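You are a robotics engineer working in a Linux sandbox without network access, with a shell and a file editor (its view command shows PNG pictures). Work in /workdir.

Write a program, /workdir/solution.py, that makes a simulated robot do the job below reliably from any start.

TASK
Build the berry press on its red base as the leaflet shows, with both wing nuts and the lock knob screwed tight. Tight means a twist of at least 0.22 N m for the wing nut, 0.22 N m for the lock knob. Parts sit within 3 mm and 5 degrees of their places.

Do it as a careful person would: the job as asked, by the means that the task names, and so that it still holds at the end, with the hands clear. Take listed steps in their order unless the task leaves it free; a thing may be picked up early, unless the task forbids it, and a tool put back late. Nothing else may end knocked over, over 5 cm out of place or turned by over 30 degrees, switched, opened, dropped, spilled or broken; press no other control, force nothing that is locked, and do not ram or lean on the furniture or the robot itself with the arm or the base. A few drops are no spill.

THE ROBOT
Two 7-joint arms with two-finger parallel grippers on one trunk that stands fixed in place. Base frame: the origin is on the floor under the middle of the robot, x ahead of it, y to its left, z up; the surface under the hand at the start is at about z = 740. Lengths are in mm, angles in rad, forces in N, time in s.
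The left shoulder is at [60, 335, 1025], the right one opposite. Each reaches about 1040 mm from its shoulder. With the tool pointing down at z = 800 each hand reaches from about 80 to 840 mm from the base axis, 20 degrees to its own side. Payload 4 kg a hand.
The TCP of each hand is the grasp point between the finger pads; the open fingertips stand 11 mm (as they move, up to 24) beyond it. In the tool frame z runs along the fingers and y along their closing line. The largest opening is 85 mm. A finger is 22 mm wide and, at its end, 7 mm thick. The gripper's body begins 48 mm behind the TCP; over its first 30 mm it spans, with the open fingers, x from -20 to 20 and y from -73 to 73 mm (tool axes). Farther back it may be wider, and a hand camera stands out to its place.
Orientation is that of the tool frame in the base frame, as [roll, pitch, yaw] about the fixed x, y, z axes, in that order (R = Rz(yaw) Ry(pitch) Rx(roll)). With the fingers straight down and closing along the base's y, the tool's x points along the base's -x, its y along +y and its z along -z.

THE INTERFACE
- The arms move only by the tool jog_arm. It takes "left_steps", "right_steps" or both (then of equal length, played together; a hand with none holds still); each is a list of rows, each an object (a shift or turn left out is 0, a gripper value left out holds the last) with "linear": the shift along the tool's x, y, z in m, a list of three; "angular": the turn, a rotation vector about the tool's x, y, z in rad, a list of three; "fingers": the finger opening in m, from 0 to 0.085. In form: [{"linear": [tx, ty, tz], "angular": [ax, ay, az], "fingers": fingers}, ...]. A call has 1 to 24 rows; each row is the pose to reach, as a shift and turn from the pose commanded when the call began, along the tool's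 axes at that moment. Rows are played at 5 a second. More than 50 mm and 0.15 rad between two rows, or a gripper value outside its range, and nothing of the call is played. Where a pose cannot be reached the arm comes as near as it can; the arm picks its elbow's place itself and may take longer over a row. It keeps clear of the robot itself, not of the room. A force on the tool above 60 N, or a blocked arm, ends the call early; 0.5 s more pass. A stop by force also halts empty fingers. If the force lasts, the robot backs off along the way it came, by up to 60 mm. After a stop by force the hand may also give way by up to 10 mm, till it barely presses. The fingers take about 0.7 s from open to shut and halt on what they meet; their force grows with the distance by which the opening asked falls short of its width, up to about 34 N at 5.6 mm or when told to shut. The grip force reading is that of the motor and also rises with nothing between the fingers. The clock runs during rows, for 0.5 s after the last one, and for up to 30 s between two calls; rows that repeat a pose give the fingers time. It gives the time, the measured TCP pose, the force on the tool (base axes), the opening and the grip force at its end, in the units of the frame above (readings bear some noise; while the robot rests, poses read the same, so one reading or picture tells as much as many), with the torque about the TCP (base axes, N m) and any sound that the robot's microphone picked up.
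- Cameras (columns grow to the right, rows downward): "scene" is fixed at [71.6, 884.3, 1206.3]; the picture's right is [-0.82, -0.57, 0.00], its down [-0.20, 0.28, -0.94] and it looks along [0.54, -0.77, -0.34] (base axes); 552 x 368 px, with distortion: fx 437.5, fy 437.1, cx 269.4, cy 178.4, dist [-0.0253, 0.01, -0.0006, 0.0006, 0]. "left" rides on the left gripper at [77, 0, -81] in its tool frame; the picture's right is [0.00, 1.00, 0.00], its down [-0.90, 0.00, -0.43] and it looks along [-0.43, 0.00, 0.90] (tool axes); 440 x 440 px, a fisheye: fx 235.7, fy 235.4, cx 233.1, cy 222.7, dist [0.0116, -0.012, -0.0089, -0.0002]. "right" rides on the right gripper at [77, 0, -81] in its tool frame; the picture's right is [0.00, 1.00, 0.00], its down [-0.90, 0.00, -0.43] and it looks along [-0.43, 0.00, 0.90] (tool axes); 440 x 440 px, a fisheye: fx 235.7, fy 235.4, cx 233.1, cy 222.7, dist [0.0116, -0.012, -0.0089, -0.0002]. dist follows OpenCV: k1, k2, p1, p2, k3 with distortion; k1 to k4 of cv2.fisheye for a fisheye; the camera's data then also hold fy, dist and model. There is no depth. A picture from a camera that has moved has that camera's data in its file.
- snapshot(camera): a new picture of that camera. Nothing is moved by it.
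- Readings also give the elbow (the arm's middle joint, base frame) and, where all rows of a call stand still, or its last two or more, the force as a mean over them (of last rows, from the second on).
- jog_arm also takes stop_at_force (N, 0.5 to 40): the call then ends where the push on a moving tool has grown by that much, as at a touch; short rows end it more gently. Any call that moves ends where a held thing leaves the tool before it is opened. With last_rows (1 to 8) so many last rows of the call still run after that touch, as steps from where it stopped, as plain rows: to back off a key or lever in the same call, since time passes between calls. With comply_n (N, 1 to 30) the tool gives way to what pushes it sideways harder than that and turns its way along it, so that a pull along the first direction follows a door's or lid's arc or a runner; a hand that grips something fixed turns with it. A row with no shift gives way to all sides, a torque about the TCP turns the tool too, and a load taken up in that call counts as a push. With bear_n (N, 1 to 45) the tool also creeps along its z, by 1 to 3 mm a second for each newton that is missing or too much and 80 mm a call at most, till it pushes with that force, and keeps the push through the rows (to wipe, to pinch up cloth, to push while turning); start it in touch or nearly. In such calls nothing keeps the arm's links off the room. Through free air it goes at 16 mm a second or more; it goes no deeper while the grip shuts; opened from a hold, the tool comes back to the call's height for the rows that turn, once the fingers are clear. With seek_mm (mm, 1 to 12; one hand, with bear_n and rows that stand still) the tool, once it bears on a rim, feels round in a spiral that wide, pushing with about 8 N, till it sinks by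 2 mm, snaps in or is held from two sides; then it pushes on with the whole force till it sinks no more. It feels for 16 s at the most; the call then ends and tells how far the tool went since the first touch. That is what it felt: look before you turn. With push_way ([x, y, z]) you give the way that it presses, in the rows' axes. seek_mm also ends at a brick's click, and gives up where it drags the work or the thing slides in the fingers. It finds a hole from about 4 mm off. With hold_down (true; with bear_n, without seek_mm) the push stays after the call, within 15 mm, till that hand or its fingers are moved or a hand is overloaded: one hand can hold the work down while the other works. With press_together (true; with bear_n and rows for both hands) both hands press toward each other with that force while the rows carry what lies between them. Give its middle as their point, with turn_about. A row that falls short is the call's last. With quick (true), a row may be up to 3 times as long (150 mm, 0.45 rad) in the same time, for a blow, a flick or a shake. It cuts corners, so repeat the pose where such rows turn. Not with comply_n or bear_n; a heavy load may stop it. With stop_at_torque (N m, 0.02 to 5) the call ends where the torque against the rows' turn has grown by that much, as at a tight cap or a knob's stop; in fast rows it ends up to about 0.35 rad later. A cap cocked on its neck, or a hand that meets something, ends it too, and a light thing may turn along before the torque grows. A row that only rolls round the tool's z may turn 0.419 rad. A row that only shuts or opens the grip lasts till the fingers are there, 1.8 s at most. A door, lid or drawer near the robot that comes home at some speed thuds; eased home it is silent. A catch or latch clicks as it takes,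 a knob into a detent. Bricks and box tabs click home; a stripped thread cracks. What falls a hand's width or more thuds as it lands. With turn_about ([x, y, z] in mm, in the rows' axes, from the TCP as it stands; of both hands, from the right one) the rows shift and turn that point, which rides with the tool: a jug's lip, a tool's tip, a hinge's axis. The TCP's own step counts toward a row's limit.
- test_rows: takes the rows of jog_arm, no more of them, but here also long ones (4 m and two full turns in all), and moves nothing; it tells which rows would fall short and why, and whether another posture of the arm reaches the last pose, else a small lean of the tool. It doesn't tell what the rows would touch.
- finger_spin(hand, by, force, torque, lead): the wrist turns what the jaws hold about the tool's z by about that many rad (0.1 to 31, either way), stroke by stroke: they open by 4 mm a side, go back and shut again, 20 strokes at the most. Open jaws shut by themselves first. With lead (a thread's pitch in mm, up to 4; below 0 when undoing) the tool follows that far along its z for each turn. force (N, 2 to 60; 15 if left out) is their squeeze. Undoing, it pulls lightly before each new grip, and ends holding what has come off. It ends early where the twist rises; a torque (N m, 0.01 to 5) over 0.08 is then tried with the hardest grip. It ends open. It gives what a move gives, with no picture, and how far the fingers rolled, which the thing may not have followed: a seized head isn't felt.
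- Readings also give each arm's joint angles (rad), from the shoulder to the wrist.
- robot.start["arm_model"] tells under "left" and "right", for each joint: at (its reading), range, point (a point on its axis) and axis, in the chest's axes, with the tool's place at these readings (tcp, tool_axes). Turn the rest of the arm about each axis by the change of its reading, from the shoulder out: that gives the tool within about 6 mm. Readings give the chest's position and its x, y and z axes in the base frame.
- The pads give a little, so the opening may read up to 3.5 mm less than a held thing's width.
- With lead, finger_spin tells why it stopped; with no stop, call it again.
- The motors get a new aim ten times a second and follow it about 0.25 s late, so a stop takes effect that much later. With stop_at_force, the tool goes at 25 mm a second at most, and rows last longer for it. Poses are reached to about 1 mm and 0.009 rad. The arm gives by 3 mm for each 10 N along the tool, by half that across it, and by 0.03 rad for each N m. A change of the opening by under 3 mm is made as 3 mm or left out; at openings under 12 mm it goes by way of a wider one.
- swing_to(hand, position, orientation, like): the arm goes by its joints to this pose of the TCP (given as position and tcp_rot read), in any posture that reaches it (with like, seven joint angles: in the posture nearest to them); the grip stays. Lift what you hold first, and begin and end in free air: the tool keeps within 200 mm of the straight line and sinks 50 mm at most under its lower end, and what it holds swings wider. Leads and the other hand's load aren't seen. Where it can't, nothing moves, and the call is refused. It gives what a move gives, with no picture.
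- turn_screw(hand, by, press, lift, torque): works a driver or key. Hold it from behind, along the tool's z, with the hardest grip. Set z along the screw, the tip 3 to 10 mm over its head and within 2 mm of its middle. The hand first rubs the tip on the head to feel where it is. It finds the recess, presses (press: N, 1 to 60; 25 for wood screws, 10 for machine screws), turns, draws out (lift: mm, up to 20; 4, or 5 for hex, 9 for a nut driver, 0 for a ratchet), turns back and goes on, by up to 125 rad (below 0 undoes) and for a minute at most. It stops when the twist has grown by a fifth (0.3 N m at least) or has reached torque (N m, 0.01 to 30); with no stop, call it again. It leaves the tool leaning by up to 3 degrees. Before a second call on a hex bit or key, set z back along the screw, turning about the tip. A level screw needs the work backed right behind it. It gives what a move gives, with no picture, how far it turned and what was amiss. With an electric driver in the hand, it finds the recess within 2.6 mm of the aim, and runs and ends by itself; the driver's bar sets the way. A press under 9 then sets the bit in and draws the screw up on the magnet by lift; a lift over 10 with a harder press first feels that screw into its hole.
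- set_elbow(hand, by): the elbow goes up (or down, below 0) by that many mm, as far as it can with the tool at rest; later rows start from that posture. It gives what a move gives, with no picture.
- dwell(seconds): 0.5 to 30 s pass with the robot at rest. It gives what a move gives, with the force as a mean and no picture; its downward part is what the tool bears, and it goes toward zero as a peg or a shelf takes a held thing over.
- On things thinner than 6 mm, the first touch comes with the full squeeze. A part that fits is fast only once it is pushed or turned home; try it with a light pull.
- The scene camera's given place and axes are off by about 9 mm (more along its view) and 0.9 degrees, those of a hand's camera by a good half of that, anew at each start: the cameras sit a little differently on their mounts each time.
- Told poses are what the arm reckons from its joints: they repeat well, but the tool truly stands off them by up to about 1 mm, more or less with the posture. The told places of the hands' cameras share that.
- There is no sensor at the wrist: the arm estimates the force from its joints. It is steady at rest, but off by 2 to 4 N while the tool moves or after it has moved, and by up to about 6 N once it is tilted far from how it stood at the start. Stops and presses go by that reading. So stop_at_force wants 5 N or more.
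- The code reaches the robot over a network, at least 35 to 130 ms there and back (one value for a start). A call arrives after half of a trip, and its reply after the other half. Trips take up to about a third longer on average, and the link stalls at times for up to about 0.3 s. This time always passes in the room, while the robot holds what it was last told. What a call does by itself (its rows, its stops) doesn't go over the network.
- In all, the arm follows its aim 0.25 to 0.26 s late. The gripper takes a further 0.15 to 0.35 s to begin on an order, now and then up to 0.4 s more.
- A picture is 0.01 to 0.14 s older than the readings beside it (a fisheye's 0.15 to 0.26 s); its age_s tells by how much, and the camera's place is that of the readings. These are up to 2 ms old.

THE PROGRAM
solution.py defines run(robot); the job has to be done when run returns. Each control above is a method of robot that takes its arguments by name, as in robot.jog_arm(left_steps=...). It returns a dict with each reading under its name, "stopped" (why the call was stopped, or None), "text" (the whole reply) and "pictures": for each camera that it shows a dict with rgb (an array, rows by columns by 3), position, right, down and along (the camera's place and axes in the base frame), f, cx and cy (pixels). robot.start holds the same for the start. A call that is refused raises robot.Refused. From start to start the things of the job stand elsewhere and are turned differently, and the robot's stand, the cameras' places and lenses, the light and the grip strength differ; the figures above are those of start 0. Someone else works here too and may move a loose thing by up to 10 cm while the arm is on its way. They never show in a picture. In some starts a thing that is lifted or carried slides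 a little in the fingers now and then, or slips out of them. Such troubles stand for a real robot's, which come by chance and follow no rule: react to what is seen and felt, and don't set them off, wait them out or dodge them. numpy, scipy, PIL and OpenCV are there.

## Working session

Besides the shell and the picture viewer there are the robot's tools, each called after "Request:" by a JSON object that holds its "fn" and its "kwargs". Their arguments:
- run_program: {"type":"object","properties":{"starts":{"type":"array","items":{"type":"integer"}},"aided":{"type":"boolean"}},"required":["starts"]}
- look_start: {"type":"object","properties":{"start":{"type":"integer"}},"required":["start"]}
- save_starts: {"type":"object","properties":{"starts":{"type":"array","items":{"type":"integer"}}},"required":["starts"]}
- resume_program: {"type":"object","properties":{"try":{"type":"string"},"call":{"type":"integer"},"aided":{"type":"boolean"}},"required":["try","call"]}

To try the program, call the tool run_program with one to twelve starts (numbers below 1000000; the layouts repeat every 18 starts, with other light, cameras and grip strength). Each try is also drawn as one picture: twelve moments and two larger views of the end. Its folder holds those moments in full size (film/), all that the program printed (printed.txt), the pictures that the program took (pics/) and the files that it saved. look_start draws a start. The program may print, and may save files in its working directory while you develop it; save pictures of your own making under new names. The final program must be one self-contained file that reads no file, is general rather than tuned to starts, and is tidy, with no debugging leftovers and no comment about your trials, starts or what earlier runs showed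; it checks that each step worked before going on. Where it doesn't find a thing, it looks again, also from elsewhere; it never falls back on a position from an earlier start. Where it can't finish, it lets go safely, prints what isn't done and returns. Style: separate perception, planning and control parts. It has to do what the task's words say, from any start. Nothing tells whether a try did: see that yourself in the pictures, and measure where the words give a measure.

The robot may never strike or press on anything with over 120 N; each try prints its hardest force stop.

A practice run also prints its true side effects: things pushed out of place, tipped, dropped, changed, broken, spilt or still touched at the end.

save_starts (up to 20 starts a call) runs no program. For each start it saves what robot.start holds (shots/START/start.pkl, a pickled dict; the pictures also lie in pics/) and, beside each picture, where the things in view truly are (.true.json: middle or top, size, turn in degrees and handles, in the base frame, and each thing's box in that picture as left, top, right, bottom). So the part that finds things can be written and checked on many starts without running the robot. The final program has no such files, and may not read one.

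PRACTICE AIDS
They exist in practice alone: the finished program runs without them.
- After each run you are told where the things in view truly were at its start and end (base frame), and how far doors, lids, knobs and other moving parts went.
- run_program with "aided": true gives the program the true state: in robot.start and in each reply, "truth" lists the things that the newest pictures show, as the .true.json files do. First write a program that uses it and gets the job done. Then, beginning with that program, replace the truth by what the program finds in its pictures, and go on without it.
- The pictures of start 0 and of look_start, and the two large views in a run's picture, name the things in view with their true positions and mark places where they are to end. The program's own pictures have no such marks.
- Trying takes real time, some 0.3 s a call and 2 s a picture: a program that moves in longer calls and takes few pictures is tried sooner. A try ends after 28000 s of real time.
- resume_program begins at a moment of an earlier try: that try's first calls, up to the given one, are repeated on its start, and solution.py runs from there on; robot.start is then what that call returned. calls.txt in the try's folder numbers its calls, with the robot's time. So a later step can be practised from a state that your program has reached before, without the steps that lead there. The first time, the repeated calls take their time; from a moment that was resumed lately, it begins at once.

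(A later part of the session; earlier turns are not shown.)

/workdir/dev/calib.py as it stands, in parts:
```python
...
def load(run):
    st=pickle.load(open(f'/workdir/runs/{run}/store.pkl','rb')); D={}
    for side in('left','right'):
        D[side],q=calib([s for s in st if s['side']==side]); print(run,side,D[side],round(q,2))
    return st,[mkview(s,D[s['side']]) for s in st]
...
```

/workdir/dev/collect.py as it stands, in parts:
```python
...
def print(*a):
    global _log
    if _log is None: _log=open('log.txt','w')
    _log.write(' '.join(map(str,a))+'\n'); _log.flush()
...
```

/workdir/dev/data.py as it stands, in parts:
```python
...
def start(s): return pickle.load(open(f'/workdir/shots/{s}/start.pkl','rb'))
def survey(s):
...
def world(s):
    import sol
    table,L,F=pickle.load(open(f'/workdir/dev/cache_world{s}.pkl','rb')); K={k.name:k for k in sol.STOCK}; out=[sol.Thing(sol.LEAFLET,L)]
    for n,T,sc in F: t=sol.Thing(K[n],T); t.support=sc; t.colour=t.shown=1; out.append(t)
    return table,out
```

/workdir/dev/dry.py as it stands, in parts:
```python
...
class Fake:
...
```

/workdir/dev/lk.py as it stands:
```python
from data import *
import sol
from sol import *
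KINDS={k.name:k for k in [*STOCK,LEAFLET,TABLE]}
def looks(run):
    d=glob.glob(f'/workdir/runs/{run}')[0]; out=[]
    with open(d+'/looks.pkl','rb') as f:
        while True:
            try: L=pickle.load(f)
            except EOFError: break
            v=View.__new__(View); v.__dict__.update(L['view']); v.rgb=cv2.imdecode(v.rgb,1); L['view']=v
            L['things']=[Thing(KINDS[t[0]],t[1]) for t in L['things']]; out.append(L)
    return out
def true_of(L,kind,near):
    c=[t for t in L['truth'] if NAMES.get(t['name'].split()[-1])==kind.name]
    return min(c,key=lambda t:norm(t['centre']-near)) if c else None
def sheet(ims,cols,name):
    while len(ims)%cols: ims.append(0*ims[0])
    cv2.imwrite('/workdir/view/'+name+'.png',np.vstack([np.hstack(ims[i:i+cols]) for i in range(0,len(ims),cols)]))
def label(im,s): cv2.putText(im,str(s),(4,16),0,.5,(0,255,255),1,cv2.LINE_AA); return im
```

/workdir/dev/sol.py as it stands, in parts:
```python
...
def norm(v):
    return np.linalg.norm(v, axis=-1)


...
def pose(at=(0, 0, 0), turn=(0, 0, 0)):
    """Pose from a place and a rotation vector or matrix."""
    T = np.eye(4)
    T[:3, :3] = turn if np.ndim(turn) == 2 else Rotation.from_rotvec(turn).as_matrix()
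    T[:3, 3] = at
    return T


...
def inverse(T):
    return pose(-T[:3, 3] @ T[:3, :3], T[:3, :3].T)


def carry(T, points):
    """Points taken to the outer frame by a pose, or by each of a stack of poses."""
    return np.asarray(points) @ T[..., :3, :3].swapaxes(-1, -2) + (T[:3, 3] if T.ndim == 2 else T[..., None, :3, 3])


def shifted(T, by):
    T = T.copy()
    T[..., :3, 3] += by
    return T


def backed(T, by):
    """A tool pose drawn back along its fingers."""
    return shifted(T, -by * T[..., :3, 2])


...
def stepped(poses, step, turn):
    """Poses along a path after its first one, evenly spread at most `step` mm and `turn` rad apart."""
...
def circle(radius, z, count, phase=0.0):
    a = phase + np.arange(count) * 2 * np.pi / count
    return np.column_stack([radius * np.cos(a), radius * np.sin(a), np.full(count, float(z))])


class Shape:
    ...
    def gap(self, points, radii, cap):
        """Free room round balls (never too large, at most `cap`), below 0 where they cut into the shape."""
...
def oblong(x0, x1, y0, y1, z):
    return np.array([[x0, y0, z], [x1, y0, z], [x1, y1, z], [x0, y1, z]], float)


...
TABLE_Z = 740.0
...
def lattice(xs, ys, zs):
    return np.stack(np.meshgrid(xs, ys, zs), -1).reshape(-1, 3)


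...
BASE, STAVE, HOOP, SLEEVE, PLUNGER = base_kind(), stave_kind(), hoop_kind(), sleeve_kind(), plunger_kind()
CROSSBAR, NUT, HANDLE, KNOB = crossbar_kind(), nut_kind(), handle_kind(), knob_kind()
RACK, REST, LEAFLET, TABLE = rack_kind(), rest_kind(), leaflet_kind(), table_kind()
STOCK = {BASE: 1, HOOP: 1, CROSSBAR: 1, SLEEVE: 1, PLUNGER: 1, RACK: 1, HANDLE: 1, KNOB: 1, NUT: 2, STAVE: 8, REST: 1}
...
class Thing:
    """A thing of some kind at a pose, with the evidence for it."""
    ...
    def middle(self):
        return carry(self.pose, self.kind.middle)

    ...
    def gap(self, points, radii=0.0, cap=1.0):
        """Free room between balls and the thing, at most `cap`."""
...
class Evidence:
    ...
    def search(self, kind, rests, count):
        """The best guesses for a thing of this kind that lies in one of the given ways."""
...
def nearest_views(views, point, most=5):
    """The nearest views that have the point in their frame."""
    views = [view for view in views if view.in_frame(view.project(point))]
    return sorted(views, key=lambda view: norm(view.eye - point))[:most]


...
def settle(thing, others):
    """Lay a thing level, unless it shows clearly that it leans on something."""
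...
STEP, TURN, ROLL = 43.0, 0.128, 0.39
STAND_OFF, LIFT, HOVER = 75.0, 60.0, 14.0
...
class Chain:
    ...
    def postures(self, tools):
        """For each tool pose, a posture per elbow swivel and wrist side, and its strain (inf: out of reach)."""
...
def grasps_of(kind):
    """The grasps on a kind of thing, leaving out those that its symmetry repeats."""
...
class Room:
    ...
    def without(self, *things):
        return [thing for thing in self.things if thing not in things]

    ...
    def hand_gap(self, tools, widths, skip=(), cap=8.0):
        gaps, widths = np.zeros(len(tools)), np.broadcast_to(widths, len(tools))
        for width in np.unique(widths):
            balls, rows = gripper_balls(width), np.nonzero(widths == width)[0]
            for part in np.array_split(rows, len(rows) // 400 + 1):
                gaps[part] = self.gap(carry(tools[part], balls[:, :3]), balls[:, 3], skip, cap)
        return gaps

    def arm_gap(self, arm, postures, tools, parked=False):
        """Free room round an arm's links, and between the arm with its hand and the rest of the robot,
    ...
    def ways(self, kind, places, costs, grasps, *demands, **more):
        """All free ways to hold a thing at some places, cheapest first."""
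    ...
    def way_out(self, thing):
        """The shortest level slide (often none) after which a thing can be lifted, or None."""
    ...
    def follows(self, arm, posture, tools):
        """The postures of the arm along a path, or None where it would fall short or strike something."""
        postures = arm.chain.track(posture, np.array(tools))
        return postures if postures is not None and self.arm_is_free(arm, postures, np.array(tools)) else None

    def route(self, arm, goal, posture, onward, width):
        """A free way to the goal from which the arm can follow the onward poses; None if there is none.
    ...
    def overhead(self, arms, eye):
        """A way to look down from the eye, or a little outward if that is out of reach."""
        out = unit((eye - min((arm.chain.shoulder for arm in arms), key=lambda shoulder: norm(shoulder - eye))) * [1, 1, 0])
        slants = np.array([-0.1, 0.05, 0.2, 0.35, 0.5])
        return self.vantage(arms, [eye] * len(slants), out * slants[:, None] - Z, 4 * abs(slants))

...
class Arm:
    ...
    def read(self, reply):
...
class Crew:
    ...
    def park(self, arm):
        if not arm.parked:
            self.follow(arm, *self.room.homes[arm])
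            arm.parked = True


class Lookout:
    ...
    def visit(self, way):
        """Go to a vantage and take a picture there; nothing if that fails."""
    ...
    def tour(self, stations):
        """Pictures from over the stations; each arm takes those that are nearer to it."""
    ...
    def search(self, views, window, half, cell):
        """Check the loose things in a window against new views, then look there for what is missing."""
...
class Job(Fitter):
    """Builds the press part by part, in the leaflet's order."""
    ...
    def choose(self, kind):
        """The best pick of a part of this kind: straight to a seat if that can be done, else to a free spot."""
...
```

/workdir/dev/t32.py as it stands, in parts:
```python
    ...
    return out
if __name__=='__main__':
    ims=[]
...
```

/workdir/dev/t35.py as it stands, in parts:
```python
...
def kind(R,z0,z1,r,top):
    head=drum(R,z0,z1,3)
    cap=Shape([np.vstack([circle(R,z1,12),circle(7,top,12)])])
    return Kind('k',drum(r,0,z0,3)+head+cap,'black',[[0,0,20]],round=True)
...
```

View /workdir/view/a.png

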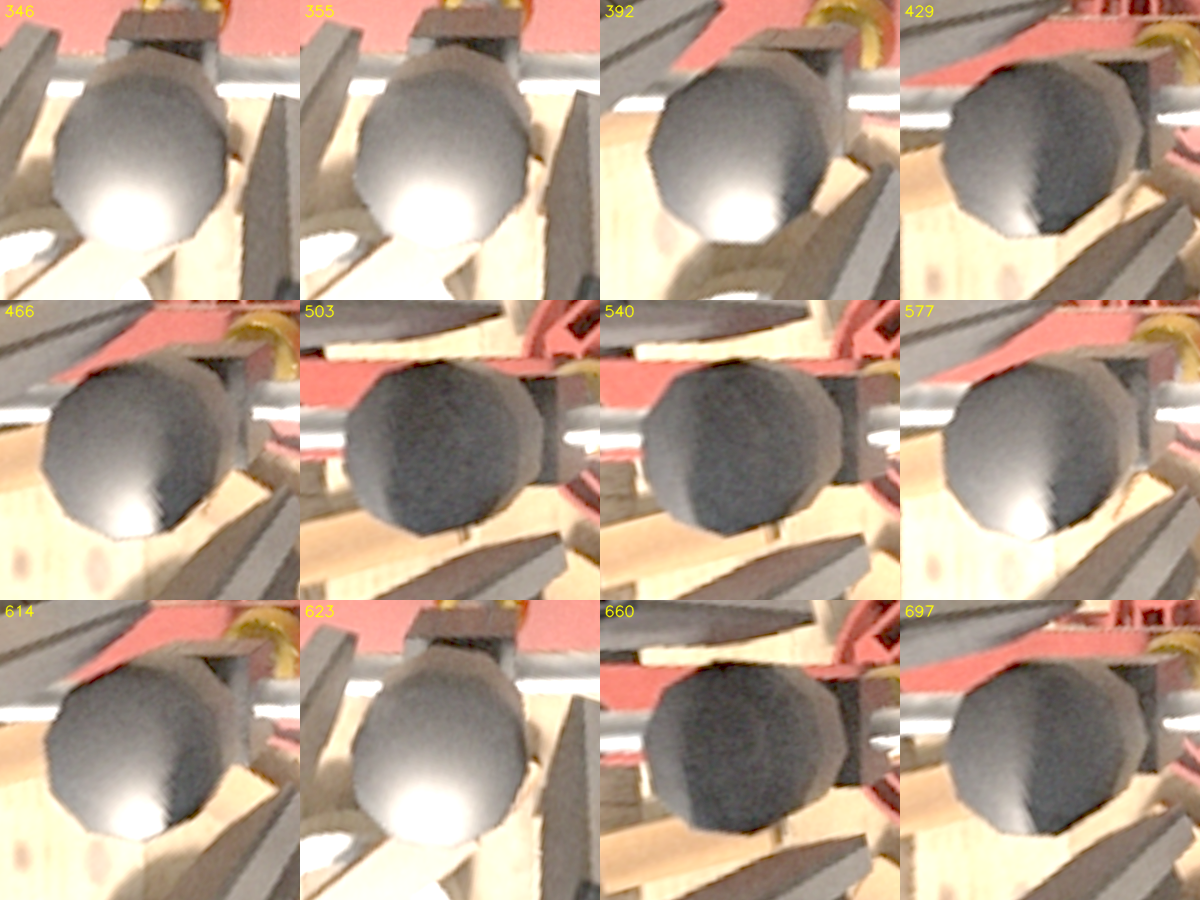

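```bash
cd /workdir/dev; cat data.py; cat > plan.py <<'E'
from lk import *
def planview(table,W,centre=None,half=330,size=520,extra=()):
    base=[t for t in W if t.kind is BASE][0]
    c=base.middle[:2] if centre is None else np.array(centre)
    s=size/(2*half); im=np.full((size,size,3),255,np.uint8)
    P=lambda p:np.round(np.column_stack([size/2-(p[:,1]-c[1])*s,size/2-(p[:,0]-c[0])*s])).astype(np.int32)
    cv2.polylines(im,[P(carry(table,oblong(-350,350,-609,609,0)))],True,(0,0,0),1)
    col={'red':(80,80,230),'oak':(90,170,220),'steel':(170,170,170),'brass':(0,200,255),'black':(40,40,40),None:(200,220,160)}
    sol_=[(carry(t.pose,x),col[t.kind.tint]) for t in W for x in t.kind.shape.solids]
    for x,cl in sorted(sol_,key=lambda a:a[0][:,2].max()):
        h=cv2.convexHull(P(x)); cv2.fillConvexPoly(im,h,cl); cv2.polylines(im,[h],True,(60,60,60),1)
    for sy in (335,-335):
        for r in (700,800):
            cv2.polylines(im,[P(circle(r,0,90)+[60,sy,0])],True,(255,150,0),1)
    for t in W:
        if t.kind is STAVE: cv2.putText(im,f'{t.middle[0]:.0f},{t.middle[1]:.0f},{t.middle[2]-740:.0f}',tuple(P(t.middle[None])[0].tolist()),0,.35,(200,0,0),1,cv2.LINE_AA)
    return im
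if __name__=='__main__':
    ims=[]
    for n in map(int,sys.argv[1:]):
        table,W=world(n); im=planview(table,W); cv2.putText(im,str(n),(5,20),0,.7,(0,0,0),2); ims.append(im)
    sheet(ims,3,'a')
E
python3 plan.py 0 2 3 8 10 12
```

```text
import sys,pickle,glob,json,time; sys.path.insert(0,'/workdir/dev')
import numpy as np
np.set_printoptions(suppress=True,precision=2,linewidth=200)
SURVEYS={int(d.split('start')[1]):d for d in glob.glob('/workdir/runs/00[45]_start*')}
NAMES={'base':'base','stave':'stave','hoop':'hoop','sleeve':'sleeve','plunger':'plunger','crossbar':'crossbar','nut':'wing nut','handle':'handle','knob':'lock knob','rack':'rack','rest':'rest'}
def truth(s):
    T={}
    for f in glob.glob(f'/workdir/shots/{s}/pics/*.true.json'):
        d=json.load(open(f))
        for t in (d if isinstance(d,list) else d.get('things',d)): T[(t['name'],tuple(t['centre']))]=t
    return [dict(t,kind=NAMES[t['name'].split()[-1]]) for t in T.values()]
def store(s): return pickle.load(open(SURVEYS[s]+'/store.pkl','rb'))
def start(s): return pickle.load(open(f'/workdir/shots/{s}/start.pkl','rb'))
def survey(s):
    import sol,os
    st=store(s); f=f'/workdir/dev/cache_mount{s}.pkl'
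    if os.path.exists(f): M=pickle.load(open(f,'rb'))
    else:
        M={k:sol.calibrate_mount([x['pic'] for x in st if x['side']==k]) for k in('left','right')}; pickle.dump(M,open(f,'wb'))
    x,y,yaw=pickle.load(open(SURVEYS[s]+'/table.pkl','rb')); table=sol.pose([x,y,740],sol.Z*yaw); V=[]
    for x in st:
        T=sol.pose(x['p'],x['R']); v=sol.View(x['pic'],sol.camera_pose(x['pic'],T,M[x['side']]),[(85,T)]); v.balance(table); v.name=x['name']; v.side=x['side']; V.append(v)
    return table,V
def overlay(view,things,centre=None,span=200,size=440,others=()):
    import sol,cv2
    if centre is None: M=np.eye(3)[:2]*size/440
    else:
        c=view.project(np.array(centre,float)); k=size/(span*235/np.linalg.norm(view.eye-centre)); M=np.array([[k,0,size/2-k*c[0]],[0,k,size/2-k*c[1]]])
    im=cv2.warpAffine(np.clip(view.rgb*view.gain,0,255).astype(np.uint8)[...,::-1],M,(size,size),flags=cv2.INTER_CUBIC)
    for i,t in enumerate(things):
        P,_,_=t.lines_in(view,others)
        if len(P):
            for p in view.project(sol.carry(t.pose,P))@M[:,:2].T+M[:,2]: cv2.circle(im,tuple(int(a*16) for a in p),14,[(0,255,0),(255,0,0),(255,0,255),(255,255,0)][i%4],-1,cv2.LINE_AA,4)
    return im
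def world(s):
    import sol
    table,L,F=pickle.load(open(f'/workdir/dev/cache_world{s}.pkl','rb')); K={k.name:k for k in sol.STOCK}; out=[sol.Thing(sol.LEAFLET,L)]
    for n,T,sc in F: t=sol.Thing(K[n],T); t.support=sc; t.colour=t.shown=1; out.append(t)
    return table,out
```

View /workdir/view/a.png

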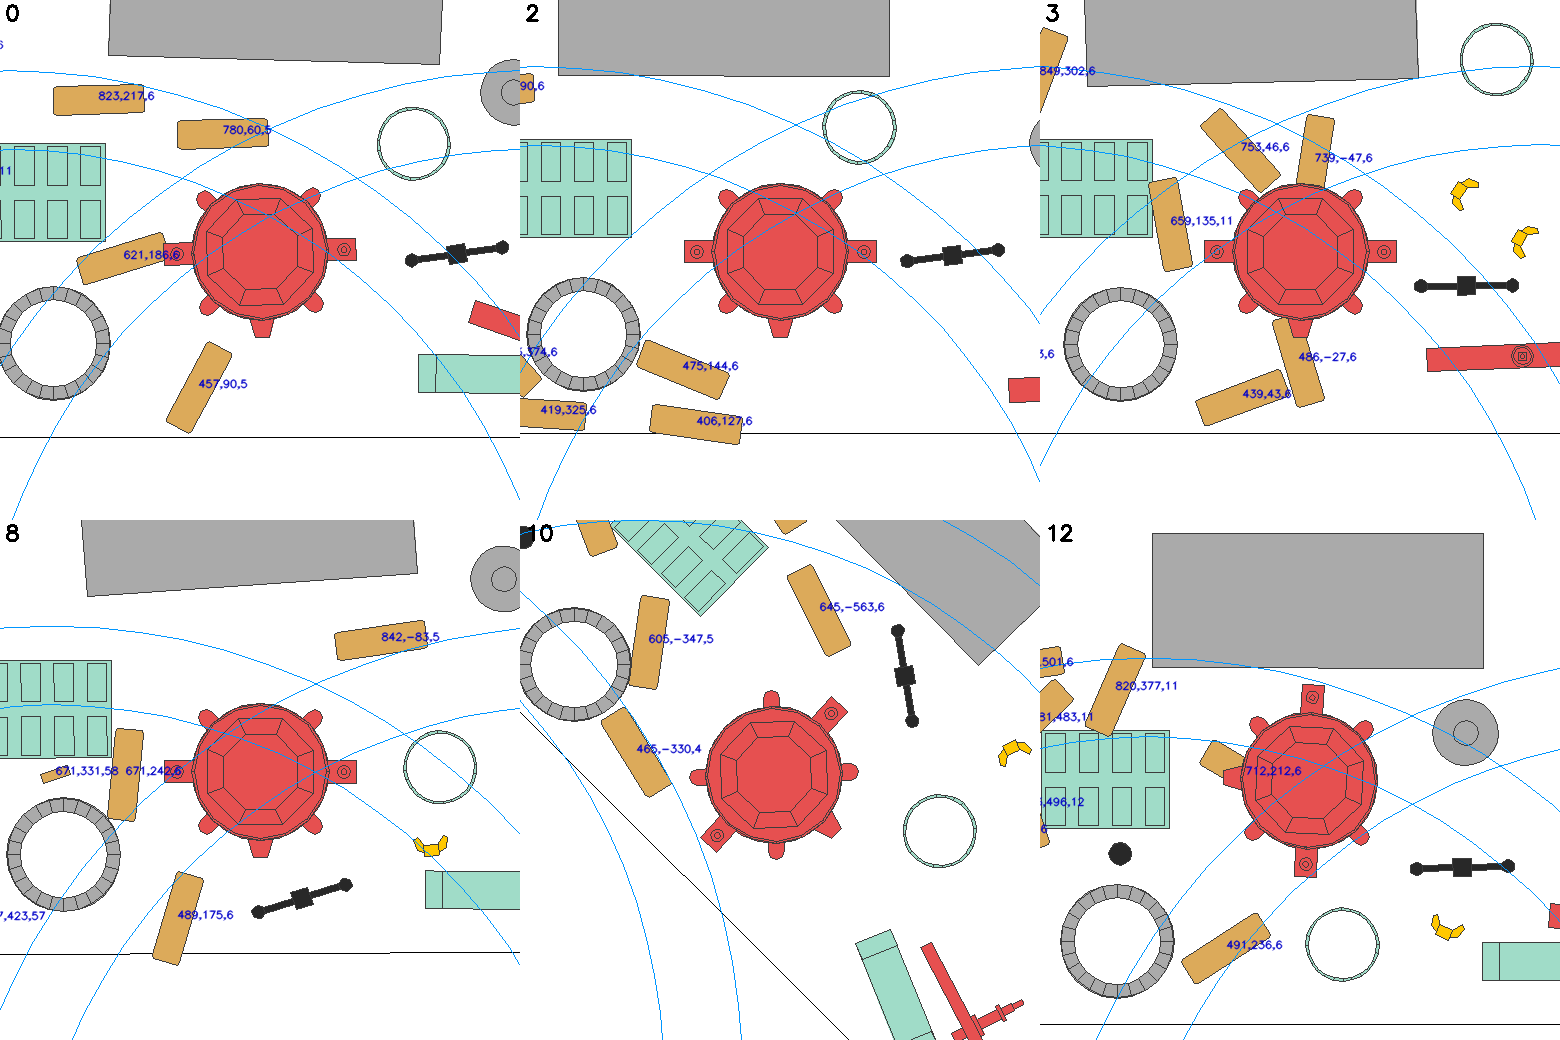

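```bash
cd /workdir/dev; cat > t41.py <<'E'
from dry import *
from plan import planview, sheet
def setup(n):
    R=Fake(start(n)); J=Job(R); J.log=J.room.log=[]; CUR[0]=J; table,W=world(n)
    J.room.table.pose=table; J.room.things=W; V=survey(n)[1]
    for t in W: t.views=nearest_views(V,t.middle); settle(t,J.room.without(t))
    return J
if __name__=='__main__':
  ims=[]
  for n,at in ((12,(712,212)),(3,(739,-47)),(0,(823,217)),(8,(842,-83)),(2,(831,390)),(10,(907,-381))):
    J=setup(n); room=J.room
    t=min(room.things,key=lambda t:norm(t.middle[:2]-at))
    room.things=[x for x in room.things if x.kind is not STAVE or x is t]
    im=planview(room.table.pose,room.things,at); c=np.array(at); s=520/660
    T0=t.pose; t0=time.process_time(); k=0
    for dx in range(-120,121,20):
        for dy in range(-120,121,20):
            t.pose=shifted(T0,[dx,dy,0])
            if room.gap(carry(t.pose,t.kind.skin)[None]+3*Z,0.,[t])[0]<-1: continue
            slide=room.way_out(t); k+=1
            w=slide is not None and room.ways(STAVE,t.pose[None],[0],grasps_of(STAVE),LIFT,room.arms,[t],slide)
            cv2.circle(im,(int(260-dy*s),int(260-dx*s)),4,(0,200,0) if w else (0,0,255),-1)
    print(n,(time.process_time()-t0)/k,len(grasps_of(STAVE).poses))
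    ims.append(im)
  sheet(ims,3,'a')
E
OMP_NUM_THREADS=1 python3 t41.py
```

```text
12 0.2916912273518518 296
3 0.19542858684810127 296
0 0.018918096819444428 296
8 0.02603652385567008 296
2 0.011500288510204052 296
10 0.00840336655172413 296
```

View /workdir/view/a.png

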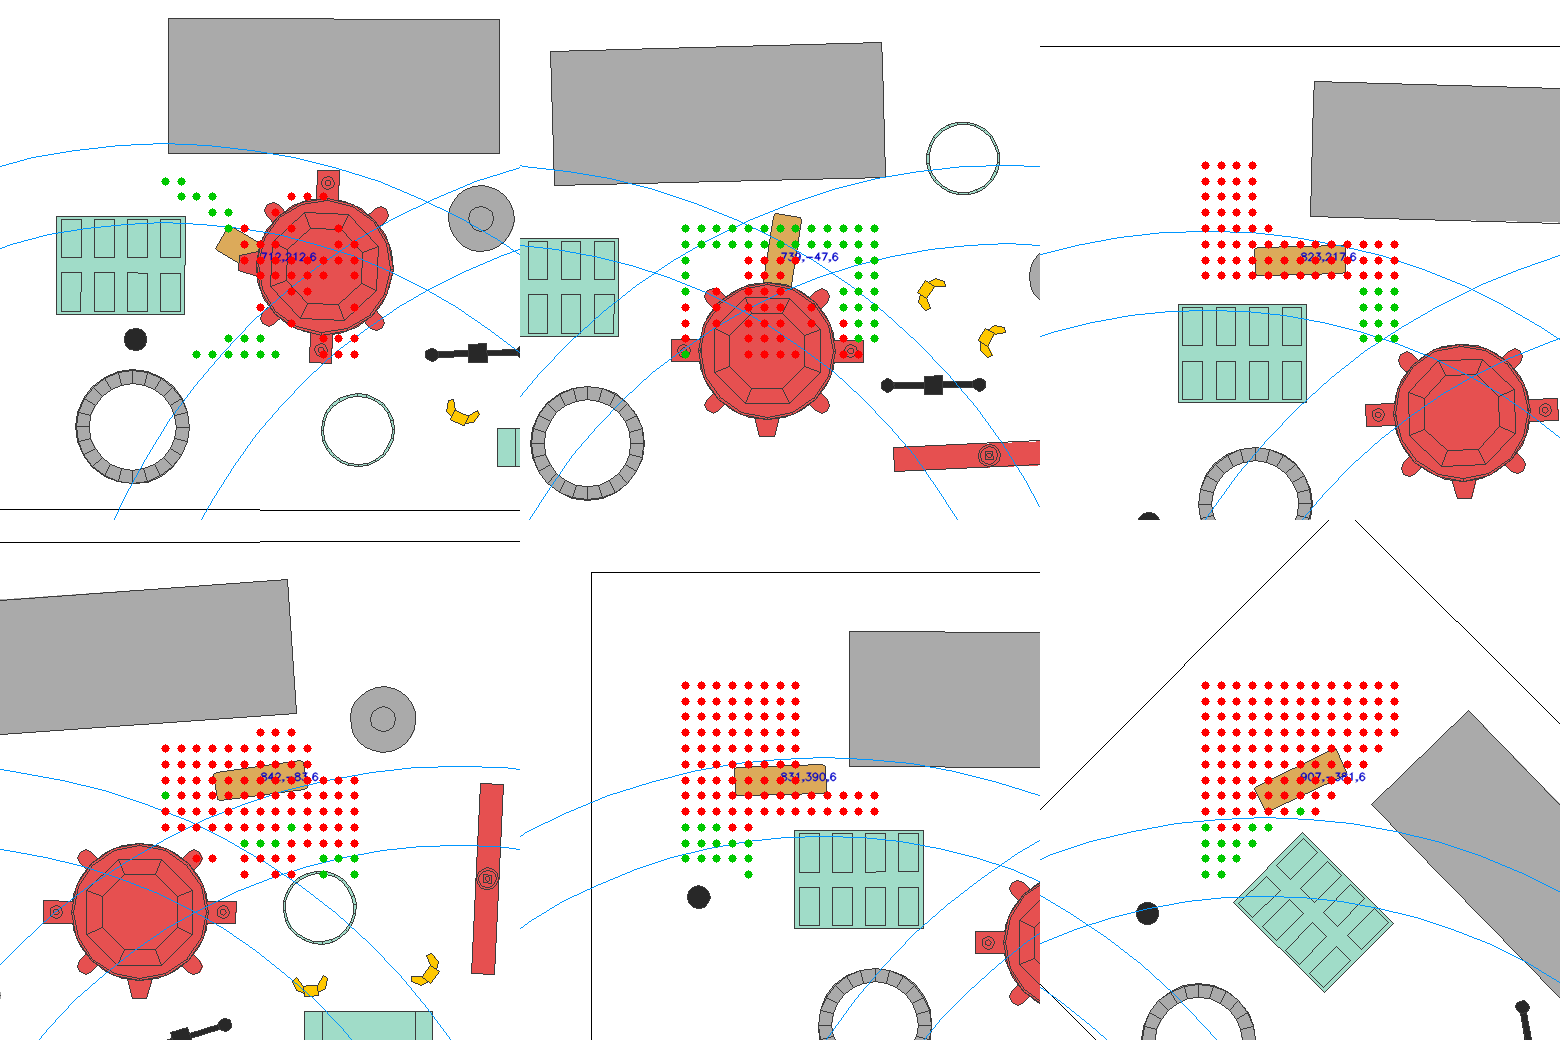

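```bash
cd /workdir/dev; head -20 ../runs/010_start1000/log.txt | cut -c1-200; ls ../runs/010_start1000; cat > t42.py <<'E'
from t41 import *
st=pickle.load(open(glob.glob('/workdir/runs/010_start1000/state_*.pkl')[0],'rb'))
KINDS={k.name:k for k in [*STOCK,LEAFLET,TABLE]}
for l in open('/workdir/runs/010_start1000/calls.txt').read().splitlines()[-6:]: print(l[:300])
R=Fake(st['start']); J=Job(R); J.log=J.room.log=[]; CUR[0]=J; room=J.room
J.room.floor=TABLE_Z+235; shots=J.lookout.tour([(*x,365) for x in J.lookout.STATIONS]); J.room.floor=TABLE_Z
room.table.pose=st['table']; room.things=[Thing(KINDS[t[0]],t[1]) for t in st['things']]
p=J.choose(CROSSBAR); print(p.arm.side,p.tool,p.posture,p.arm.posture,p.cost,p.direct)
arm=p.arm
J.crew.park(J.arms[0])
end=shifted(p.tool,p.slide); goal=backed(p.tool,STAND_OFF); onward=stepped([goal,p.tool,end,shifted(end,LIFT*Z)],STEP,TURN)
print('route',room.route(arm,goal,p.posture,[p.tool,end,shifted(end,LIFT*Z)],85) is not None,room.route(arm,goal,p.posture,[p.tool,end,shifted(end,LIFT*Z)],30) is not None)
print('hand gap',room.hand_gap(goal[None],85,cap=60),room.hand_gap(goal[None],30,cap=60))
q=arm.chain.postures(goal[None]); print(q)
print('follows',room.follows(arm,p.posture,[p.tool,goal]))
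cv2.imwrite('/workdir/view/a.png',planview(room.table.pose,room.things,(250,-600),450,700))
E
OMP_NUM_THREADS=1 python3 t42.py
```

```text
[49 67s]  missing {}
[49 67s] STATE survey cpu 19
[49 67s] FETCH crossbar at [ 124.7 -776.6  755. ] right tilt 30 w 14 cost 3.7 direct True slide [0. 0. 0.]
[49 67s] MISHAP no free route
[49 67s] FETCH crossbar at [ 124.7 -776.6  755. ] right tilt 30 w 14 cost 3.7 direct True slide [0. 0. 0.]
[49 67s] MISHAP no free route
[49 67s] FETCH crossbar at [ 124.7 -776.6  755. ] right tilt 30 w 14 cost 3.7 direct True slide [0. 0. 0.]
[49 67s] MISHAP no free route
[49 67s] FETCH crossbar at [ 124.7 -776.6  755. ] right tilt 30 w 14 cost 3.7 direct True slide [0. 0. 0.]
[49 67s] MISHAP no free route
[49 67s] FETCH crossbar at [ 124.7 -776.6  755. ] right tilt 30 w 14 cost 3.7 direct True slide [0. 0. 0.]
[49 67s] MISHAP no free route
[49 67s] FETCH crossbar at [ 124.7 -776.6  755. ] right tilt 30 w 14 cost 3.7 direct True slide [0. 0. 0.]
[49 67s] MISHAP no free route
[49 67s] FETCH crossbar at [ 124.7 -776.6  755. ] right tilt 30 w 14 cost 3.7 direct True slide [0. 0. 0.]
[49 67s] MISHAP no free route
[49 67s] FETCH crossbar at [ 124.7 -776.6  755. ] right tilt 30 w 14 cost 3.7 direct True slide [0. 0. 0.]
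[49 67s] MISHAP no free route
[49 67s] FETCH crossbar at [ 124.7 -776.6  755. ] right tilt 30 w 14 cost 3.7 direct True slide [0. 0. 0.]
[49 67s] MISHAP no free route
calls.log
calls.txt
film
film.png
log.txt
pics
printed.txt
solution.py
state_49.pkl
44 62.5 s jog_arm
45 63.5 s dwell
46 63.6 s snapshot
47 65.7 s jog_arm
48 66.8 s dwell
49 66.8 s snapshot
right [[   0.4    -0.89   -0.23  130.55]
 [  -0.77   -0.46    0.44 -787.94]
 [  -0.5    -0.     -0.87  772.74]
 [   0.      0.      0.      1.  ]] [-1.33  1.04 -0.    1.21  0.12  1.4   0.19] [-1.02  0.6   0.11  1.23  0.14  1.02 -0.51] 3.0620498094670223 True
route True True
hand gap [60.] [53.37]
(array([[[-1.32,  1.03,  0.  ,  0.99,  0.11,  1.63,  0.21],
        [-1.52,  1.07, -0.51,  0.99,  0.47,  1.7 , -0.03],
        [-1.12,  1.07,  0.51,  0.99, -0.25,  1.65,  0.45],
        [-1.67,  1.2 , -0.99,  0.99,  0.81,  1.85, -0.23],
        [-0.97,  1.2 ,  0.99,  0.99, -0.6 ,  1.75,  0.67],
        [-1.32,  1.03,  0.  ,  0.99, -3.03, -1.63, -2.94],
        [-1.52,  1.07, -0.51,  0.99, -2.67, -1.7 ,  3.11],
        [-1.12,  1.07,  0.51,  0.99,  2.89, -1.65, -2.69],
        [-1.67,  1.2 , -0.99,  0.99, -2.33, -1.85,  2.91],
        [-0.97,  1.2 ,  0.99,  0.99,  2.54, -1.75, -2.47]]]), array([[0.05, 0.37, 0.28, 1.28, 1.06,  inf,  inf, 1.18, 2.  , 1.35]]))
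follows [[-1.33  1.04 -0.    1.21  0.12  1.4   0.19]
 [-1.32  1.03 -0.    0.99  0.11  1.63  0.21]]
```

View /workdir/view/a.png

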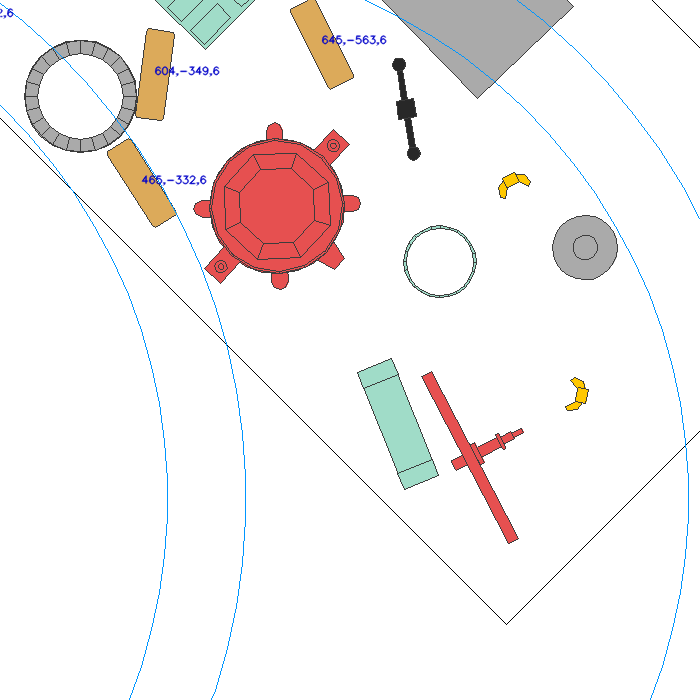

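```bash
cd /workdir/dev; grep -v -E "dwell|snapshot" ../runs/010_start1000/calls.log | cut -c1-150 | tail -8; cat > t42.py <<'E'
from t41 import *
st=pickle.load(open(glob.glob('/workdir/runs/010_start1000/state_*.pkl')[0],'rb'))
KINDS={k.name:k for k in [*STOCK,LEAFLET,TABLE]}
R=Fake(st['start']); J=Job(R); J.log=J.room.log=[]; CUR[0]=J; room=J.room; L=J.lookout
room.floor=TABLE_Z+235; shots=L.tour([(*x,365) for x in L.STATIONS])
for arm in L.arms[::-1]:
    middle = np.clip(carry(inverse(room.table.pose), arm.chain.shoulder + 450 * X)[:2], [-200, -300], [-100, 300])
    for shift in lattice([-50, 50], [0, -110, 110], [380]):
        if sum(shot[0] is arm for shot in shots) < 7:
            shots += L.visit(room.overhead([arm], carry(room.table.pose, np.r_[middle, 0] + shift)))
room.floor=TABLE_Z
print(room.table.pose[:3,3],st['table'][:3,3])
room.table.pose=st['table']; room.things=[Thing(KINDS[t[0]],t[1]) for t in st['things']]
arm=J.arms[0]; print(arm.pose,arm.posture,room.homes[arm], J.arms[1].parked)
print(room.route(arm,*room.homes[arm],(),85) is not None)
print('home gap',room.hand_gap(room.homes[arm][0][None],85,cap=60), room.arm_gap(arm,room.homes[arm][1][None],room.homes[arm][0][None]))
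print('now gap',room.hand_gap(arm.pose[None],85,cap=60), room.arm_gap(arm,arm.posture[None],arm.pose[None]))
print(carry(inverse(room.table.pose),room.homes[arm][0][:3,3]))
E
OMP_NUM_THREADS=1 python3 t42.py
```

```text
28 40.3 jog_arm  r 6 p[ 307.1 -914.4 1001.6] F[ 0.3 -1.9 -0.9] M[0.27, 0.21, 0.09] w85.2/0.1 q7 -0.492 
31 44.8 jog_arm  r 13 p[ 190.8 -544.9 1095.8] F[ 0.2 -1.3  0. ] M[0.52, 0.2, 0.05] w85.2/0.0 q7 1.063 
32 50.1 jog_arm  l 20 p[ 587.6 -201.5 1015.2] F[ 1.2 -1.1  3.3] M[0.22, 0.53, -0.19] w85.2/0.1 q7 -0.08 
35 53.4 jog_arm  l 4 p[ 679.6 -296.5 1007. ] F[-1.  -2.4  4.1] M[0.56, 0.43, 0.07] w85.2/0.1 q7 -0.066 
38 56.1 jog_arm  l 5 p[ 507.6 -281.7 1012.8] F[ 0.5 -1.9  4.5] M[0.5, 0.27, 0.03] w85.2/0.0 q7 -0.265 
41 58.6 jog_arm  l 4 p[ 598.3 -376.5 1008.6] F[-0.4 -1.   4. ] M[0.51, 0.47, -0.02] w85.2/0.1 q7 -0.237 
44 62.5 jog_arm  l 7 p[ 664.9 -125.8 1011.4] F[ 0.2 -1.3  3.7] M[0.34, 0.34, -0.12] w85.2/0.0 q7 0.115 
47 65.7 jog_arm  l 4 p[ 760.4 -213.7 1008.3] F[-0.1 -2.2  5.4] M[0.61, 0.66, 0.1] w85.2/0.0 q7 0.113 
[ 572. -612.  740.] [ 575.84 -617.98  739.99]
[[   0.5    -0.69    0.52  759.99]
 [  -0.51   -0.72   -0.47 -214.91]
 [   0.7    -0.03   -0.71 1008.32]
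 [   0.      0.      0.      1.  ]] [ 0.59  1.02 -0.17  0.62  0.1   0.73  0.11] (array([[   1.  ,    0.  ,   -0.  ,  189.98],
       [   0.  ,   -1.  ,   -0.  ,  545.21],
       [   0.  ,    0.  ,   -1.  , 1094.9 ],
       [   0.  ,    0.  ,    0.  ,    1.  ]]), array([-1.02, -0.16,  0.  ,  1.84, -0.  ,  1.46,  1.02])) True
False
home gap [60.] [60.]
now gap [60.] [60.]
[-1095.38   549.6    354.88]
```

```bash
cd /workdir/dev; cat > t43.py <<'E'
import re,glob,numpy as np
np.set_printoptions(suppress=True,precision=2,linewidth=200)
for d in sorted(glob.glob('/workdir/runs/012_*')):
    rows=[]
    for l in open(d+'/calls.log'):
        m=re.search(r'jog_arm (.*) ([lr]) (\d+) p.*M\[(.*?)\] w([\d.]+)/([\d.]+)',l)
        if m: rows.append((m[1],int(m[3]),float(m[4].split(',')[2]),float(m[5]),float(m[6]),'stopped' in l))
    free=[];slip=[];g=[]
    for a,b in zip(rows,rows[1:]):
        if 28<a[3]<31 and 39<b[3]<41:
            (free if 'torque' in a[0] else slip).append(a[2]-b[2]); g.append(a[4])
    print(d[-4:],'grip',np.mean(g).round(1),'\n free',np.array(free),'\n slip',np.array(slip))
E
python3 t43.py; cd ..; for r in runs/010_start1007 runs/010_start1013; do grep -E "stroke|tight" $r/log.txt | sed -n 11,22p | cut -c1-120; done; grep -h -o "w[0-9.]*/[0-9.]*" runs/009_*/calls.log | awk -F/ '$2>15{print int($2)}' | sort -n | uniq -c | tr '\n' ' '
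```

```text
1007 grip 32.9 
 free [0.06 0.01 0.02 0.04 0.06 0.03 0.01 0.06 0.03 0.06 0.02 0.   0.03 0.02 0.04 0.16] 
 slip [ 0.06  0.13 -0.05  0.51  0.38  0.48  0.45  0.44  0.35  0.44  0.39  0.52  0.51  0.4   0.56  0.37  0.37  0.56  0.46  0.52  0.52  0.49  0.43  0.5 ]
1009 grip 23.8 
 free [ 0.    0.    0.07  0.13  0.07  0.02  0.05  0.08  0.09  0.04  0.09 -0.05  0.07 -0.02 -0.06 -0.04 -0.1   0.05  0.02 -0.07  0.45] 
 slip [0.4  0.23 0.38 0.27 0.39 0.41 0.32 0.38 0.27 0.27 0.48 0.42 0.34 0.32 0.42 0.37 0.37 0.42 0.31]
1013 grip 35.8 
 free [-0.01 -0.01  0.01 -0.06  0.01  0.02  0.11  0.01  0.04  0.04 -0.05 -0.01 -0.05  0.02  0.01  0.03  0.03  0.04  0.04  0.01] 
 slip [0.59 0.47 0.63 0.49 0.6  0.58 0.45 0.37 0.57 0.52 0.33]
[140 213s]   tight M 0.15 F [ 0.7  2.2 -0.7] w 25.6 roll 2.40 st axes: [[1.0, 0.0, 0.0], [0.0, 1.0, 0.0], [0.0, 0.0, 1.0
[142 215s]   tight M 0.27 F [ 2.  -0.3 -0.2] w 25.6 roll 2.45 st axes: [[1.0, 0.0, 0.0], [0.0, 1.0, 0.0], [0.0, 0.0, 1.0
[144 217s]   tight M 0.01 F [1.5 2.1 1.4] w 25.6 roll 2.50 st axes: [[1.0, 0.0, 0.0], [0.0, 1.0, 0.0], [0.0, 0.0, 1.0]]
[146 218s]   tight M 0.23 F [1.2 0.7 0.5] w 25.6 roll 2.55 st axes: [[1.0, 0.0, 0.0], [0.0, 1.0, 0.0], [0.0, 0.0, 1.0]]
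[148 220s]   tight M 0.22 F [ 0.8  0.1 -0.2] w 25.6 roll 2.60 st axes: [[1.0, 0.0, 0.0], [0.0, 1.0, 0.0], [0.0, 0.0, 1.0
[193 289s]   stroke 0 M 0.11 F [ 0.7 -1.8  0.5] w 25.6 roll 1.95 None
[203 305s]   stroke 1 M 0.08 F [-0.8 -0.9  0.5] w 25.6 roll 1.95 None
[213 321s]   stroke 2 M 0.12 F [-0.5 -0.5  1. ] w 25.6 roll 1.95 None
[223 336s]   stroke 3 M 0.18 F [ 2.1 -1.4  0.7] w 25.6 roll 1.95 None
[233 352s]   stroke 4 M 0.16 F [ 0.3 -0.5  0.8] w 25.3 roll 1.95 None
[243 368s]   stroke 5 M 0.09 F [ 0.9 -2.4 -0.4] w 25.6 roll 1.95 None
[253 383s]   stroke 6 M 0.20 F [ 2.6 -1.3  1.3] w 25.6 roll 1.94 None
[185 286s]   tight M 0.02 F [0.5 1.6 0.3] w 25.6 roll 1.55 st axes: [[1.0, 0.0, 0.0], [0.0, 1.0, 0.0], [0.0, 0.0, 1.0]]
[187 287s]   tight M 0.03 F [-0.3 -0.3  0.4] w 25.6 roll 1.59 st axes: [[1.0, 0.0, 0.0], [0.0, 1.0, 0.0], [0.0, 0.0, 1.0
[189 289s]   tight M -0.01 F [0.1 0.4 0.1] w 25.6 roll 1.65 st axes: [[1.0, 0.0, 0.0], [0.0, 1.0, 0.0], [0.0, 0.0, 1.0]]
[191 291s]   tight M -0.04 F [-0.2  0.2  0.2] w 25.6 roll 1.70 st axes: [[1.0, 0.0, 0.0], [0.0, 1.0, 0.0], [0.0, 0.0, 1.
[193 293s]   tight M -0.04 F [ 1.1  1.6 -0.3] w 25.2 roll 1.75 : [[1.0, 0.0, 0.0], [0.0, 1.0, -0.0001], [0.0, 0.0001, 1.
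[195 295s]   tight M 0.04 F [-0.6 -0.4  0.6] w 25.2 roll 1.80 st axes: [[1.0, 0.0, 0.0], [0.0, 1.0, 0.0], [0.0, 0.0, 1.0
[197 297s]   tight M -0.06 F [ 0.6 -0.9  1.2] w 25.6 roll 1.84 : [[1.0, 0.0, -0.0001], [0.0, 1.0, 0.0], [0.0001, 0.0, 1.
[199 299s]   tight M 0.03 F [-0.1 -0.7  1.8] w 25.2 roll 1.90 st axes: [[1.0, 0.0, 0.0], [0.0, 1.0, 0.0], [0.0, 0.0, 1.0
[201 301s]   tight M 0.00 F [0.7 0.  1.6] w 25.2 roll 1.95 : [[1.0, 0.0, 0.0], [0.0, 1.0, -0.0001], [0.0, 0.0001, 1.0]]
[203 302s]   tight M 0.09 F [-0.4 -0.5  1.5] w 25.2 roll 2.00 st axes: [[1.0, 0.0, 0.0], [0.0, 1.0, 0.0], [0.0, 0.0, 1.0
[205 304s]   tight M 0.14 F [-1.  -0.5  1.5] w 25.2 roll 2.04 st axes: [[1.0, 0.0, 0.0], [0.0, 1.0, 0.0], [0.0, 0.0, 1.0
[250 372s]   stroke 0 M 0.05 F [-1.1  0.6  0.4] w 25.2 roll 1.95 None
      8 19       1 20      18 21       9 22       3 24       4 25       1 27       1 28      19 30      10 31      67 35      25 36       8 38      49 39      14 40     125 41      56 42 
```

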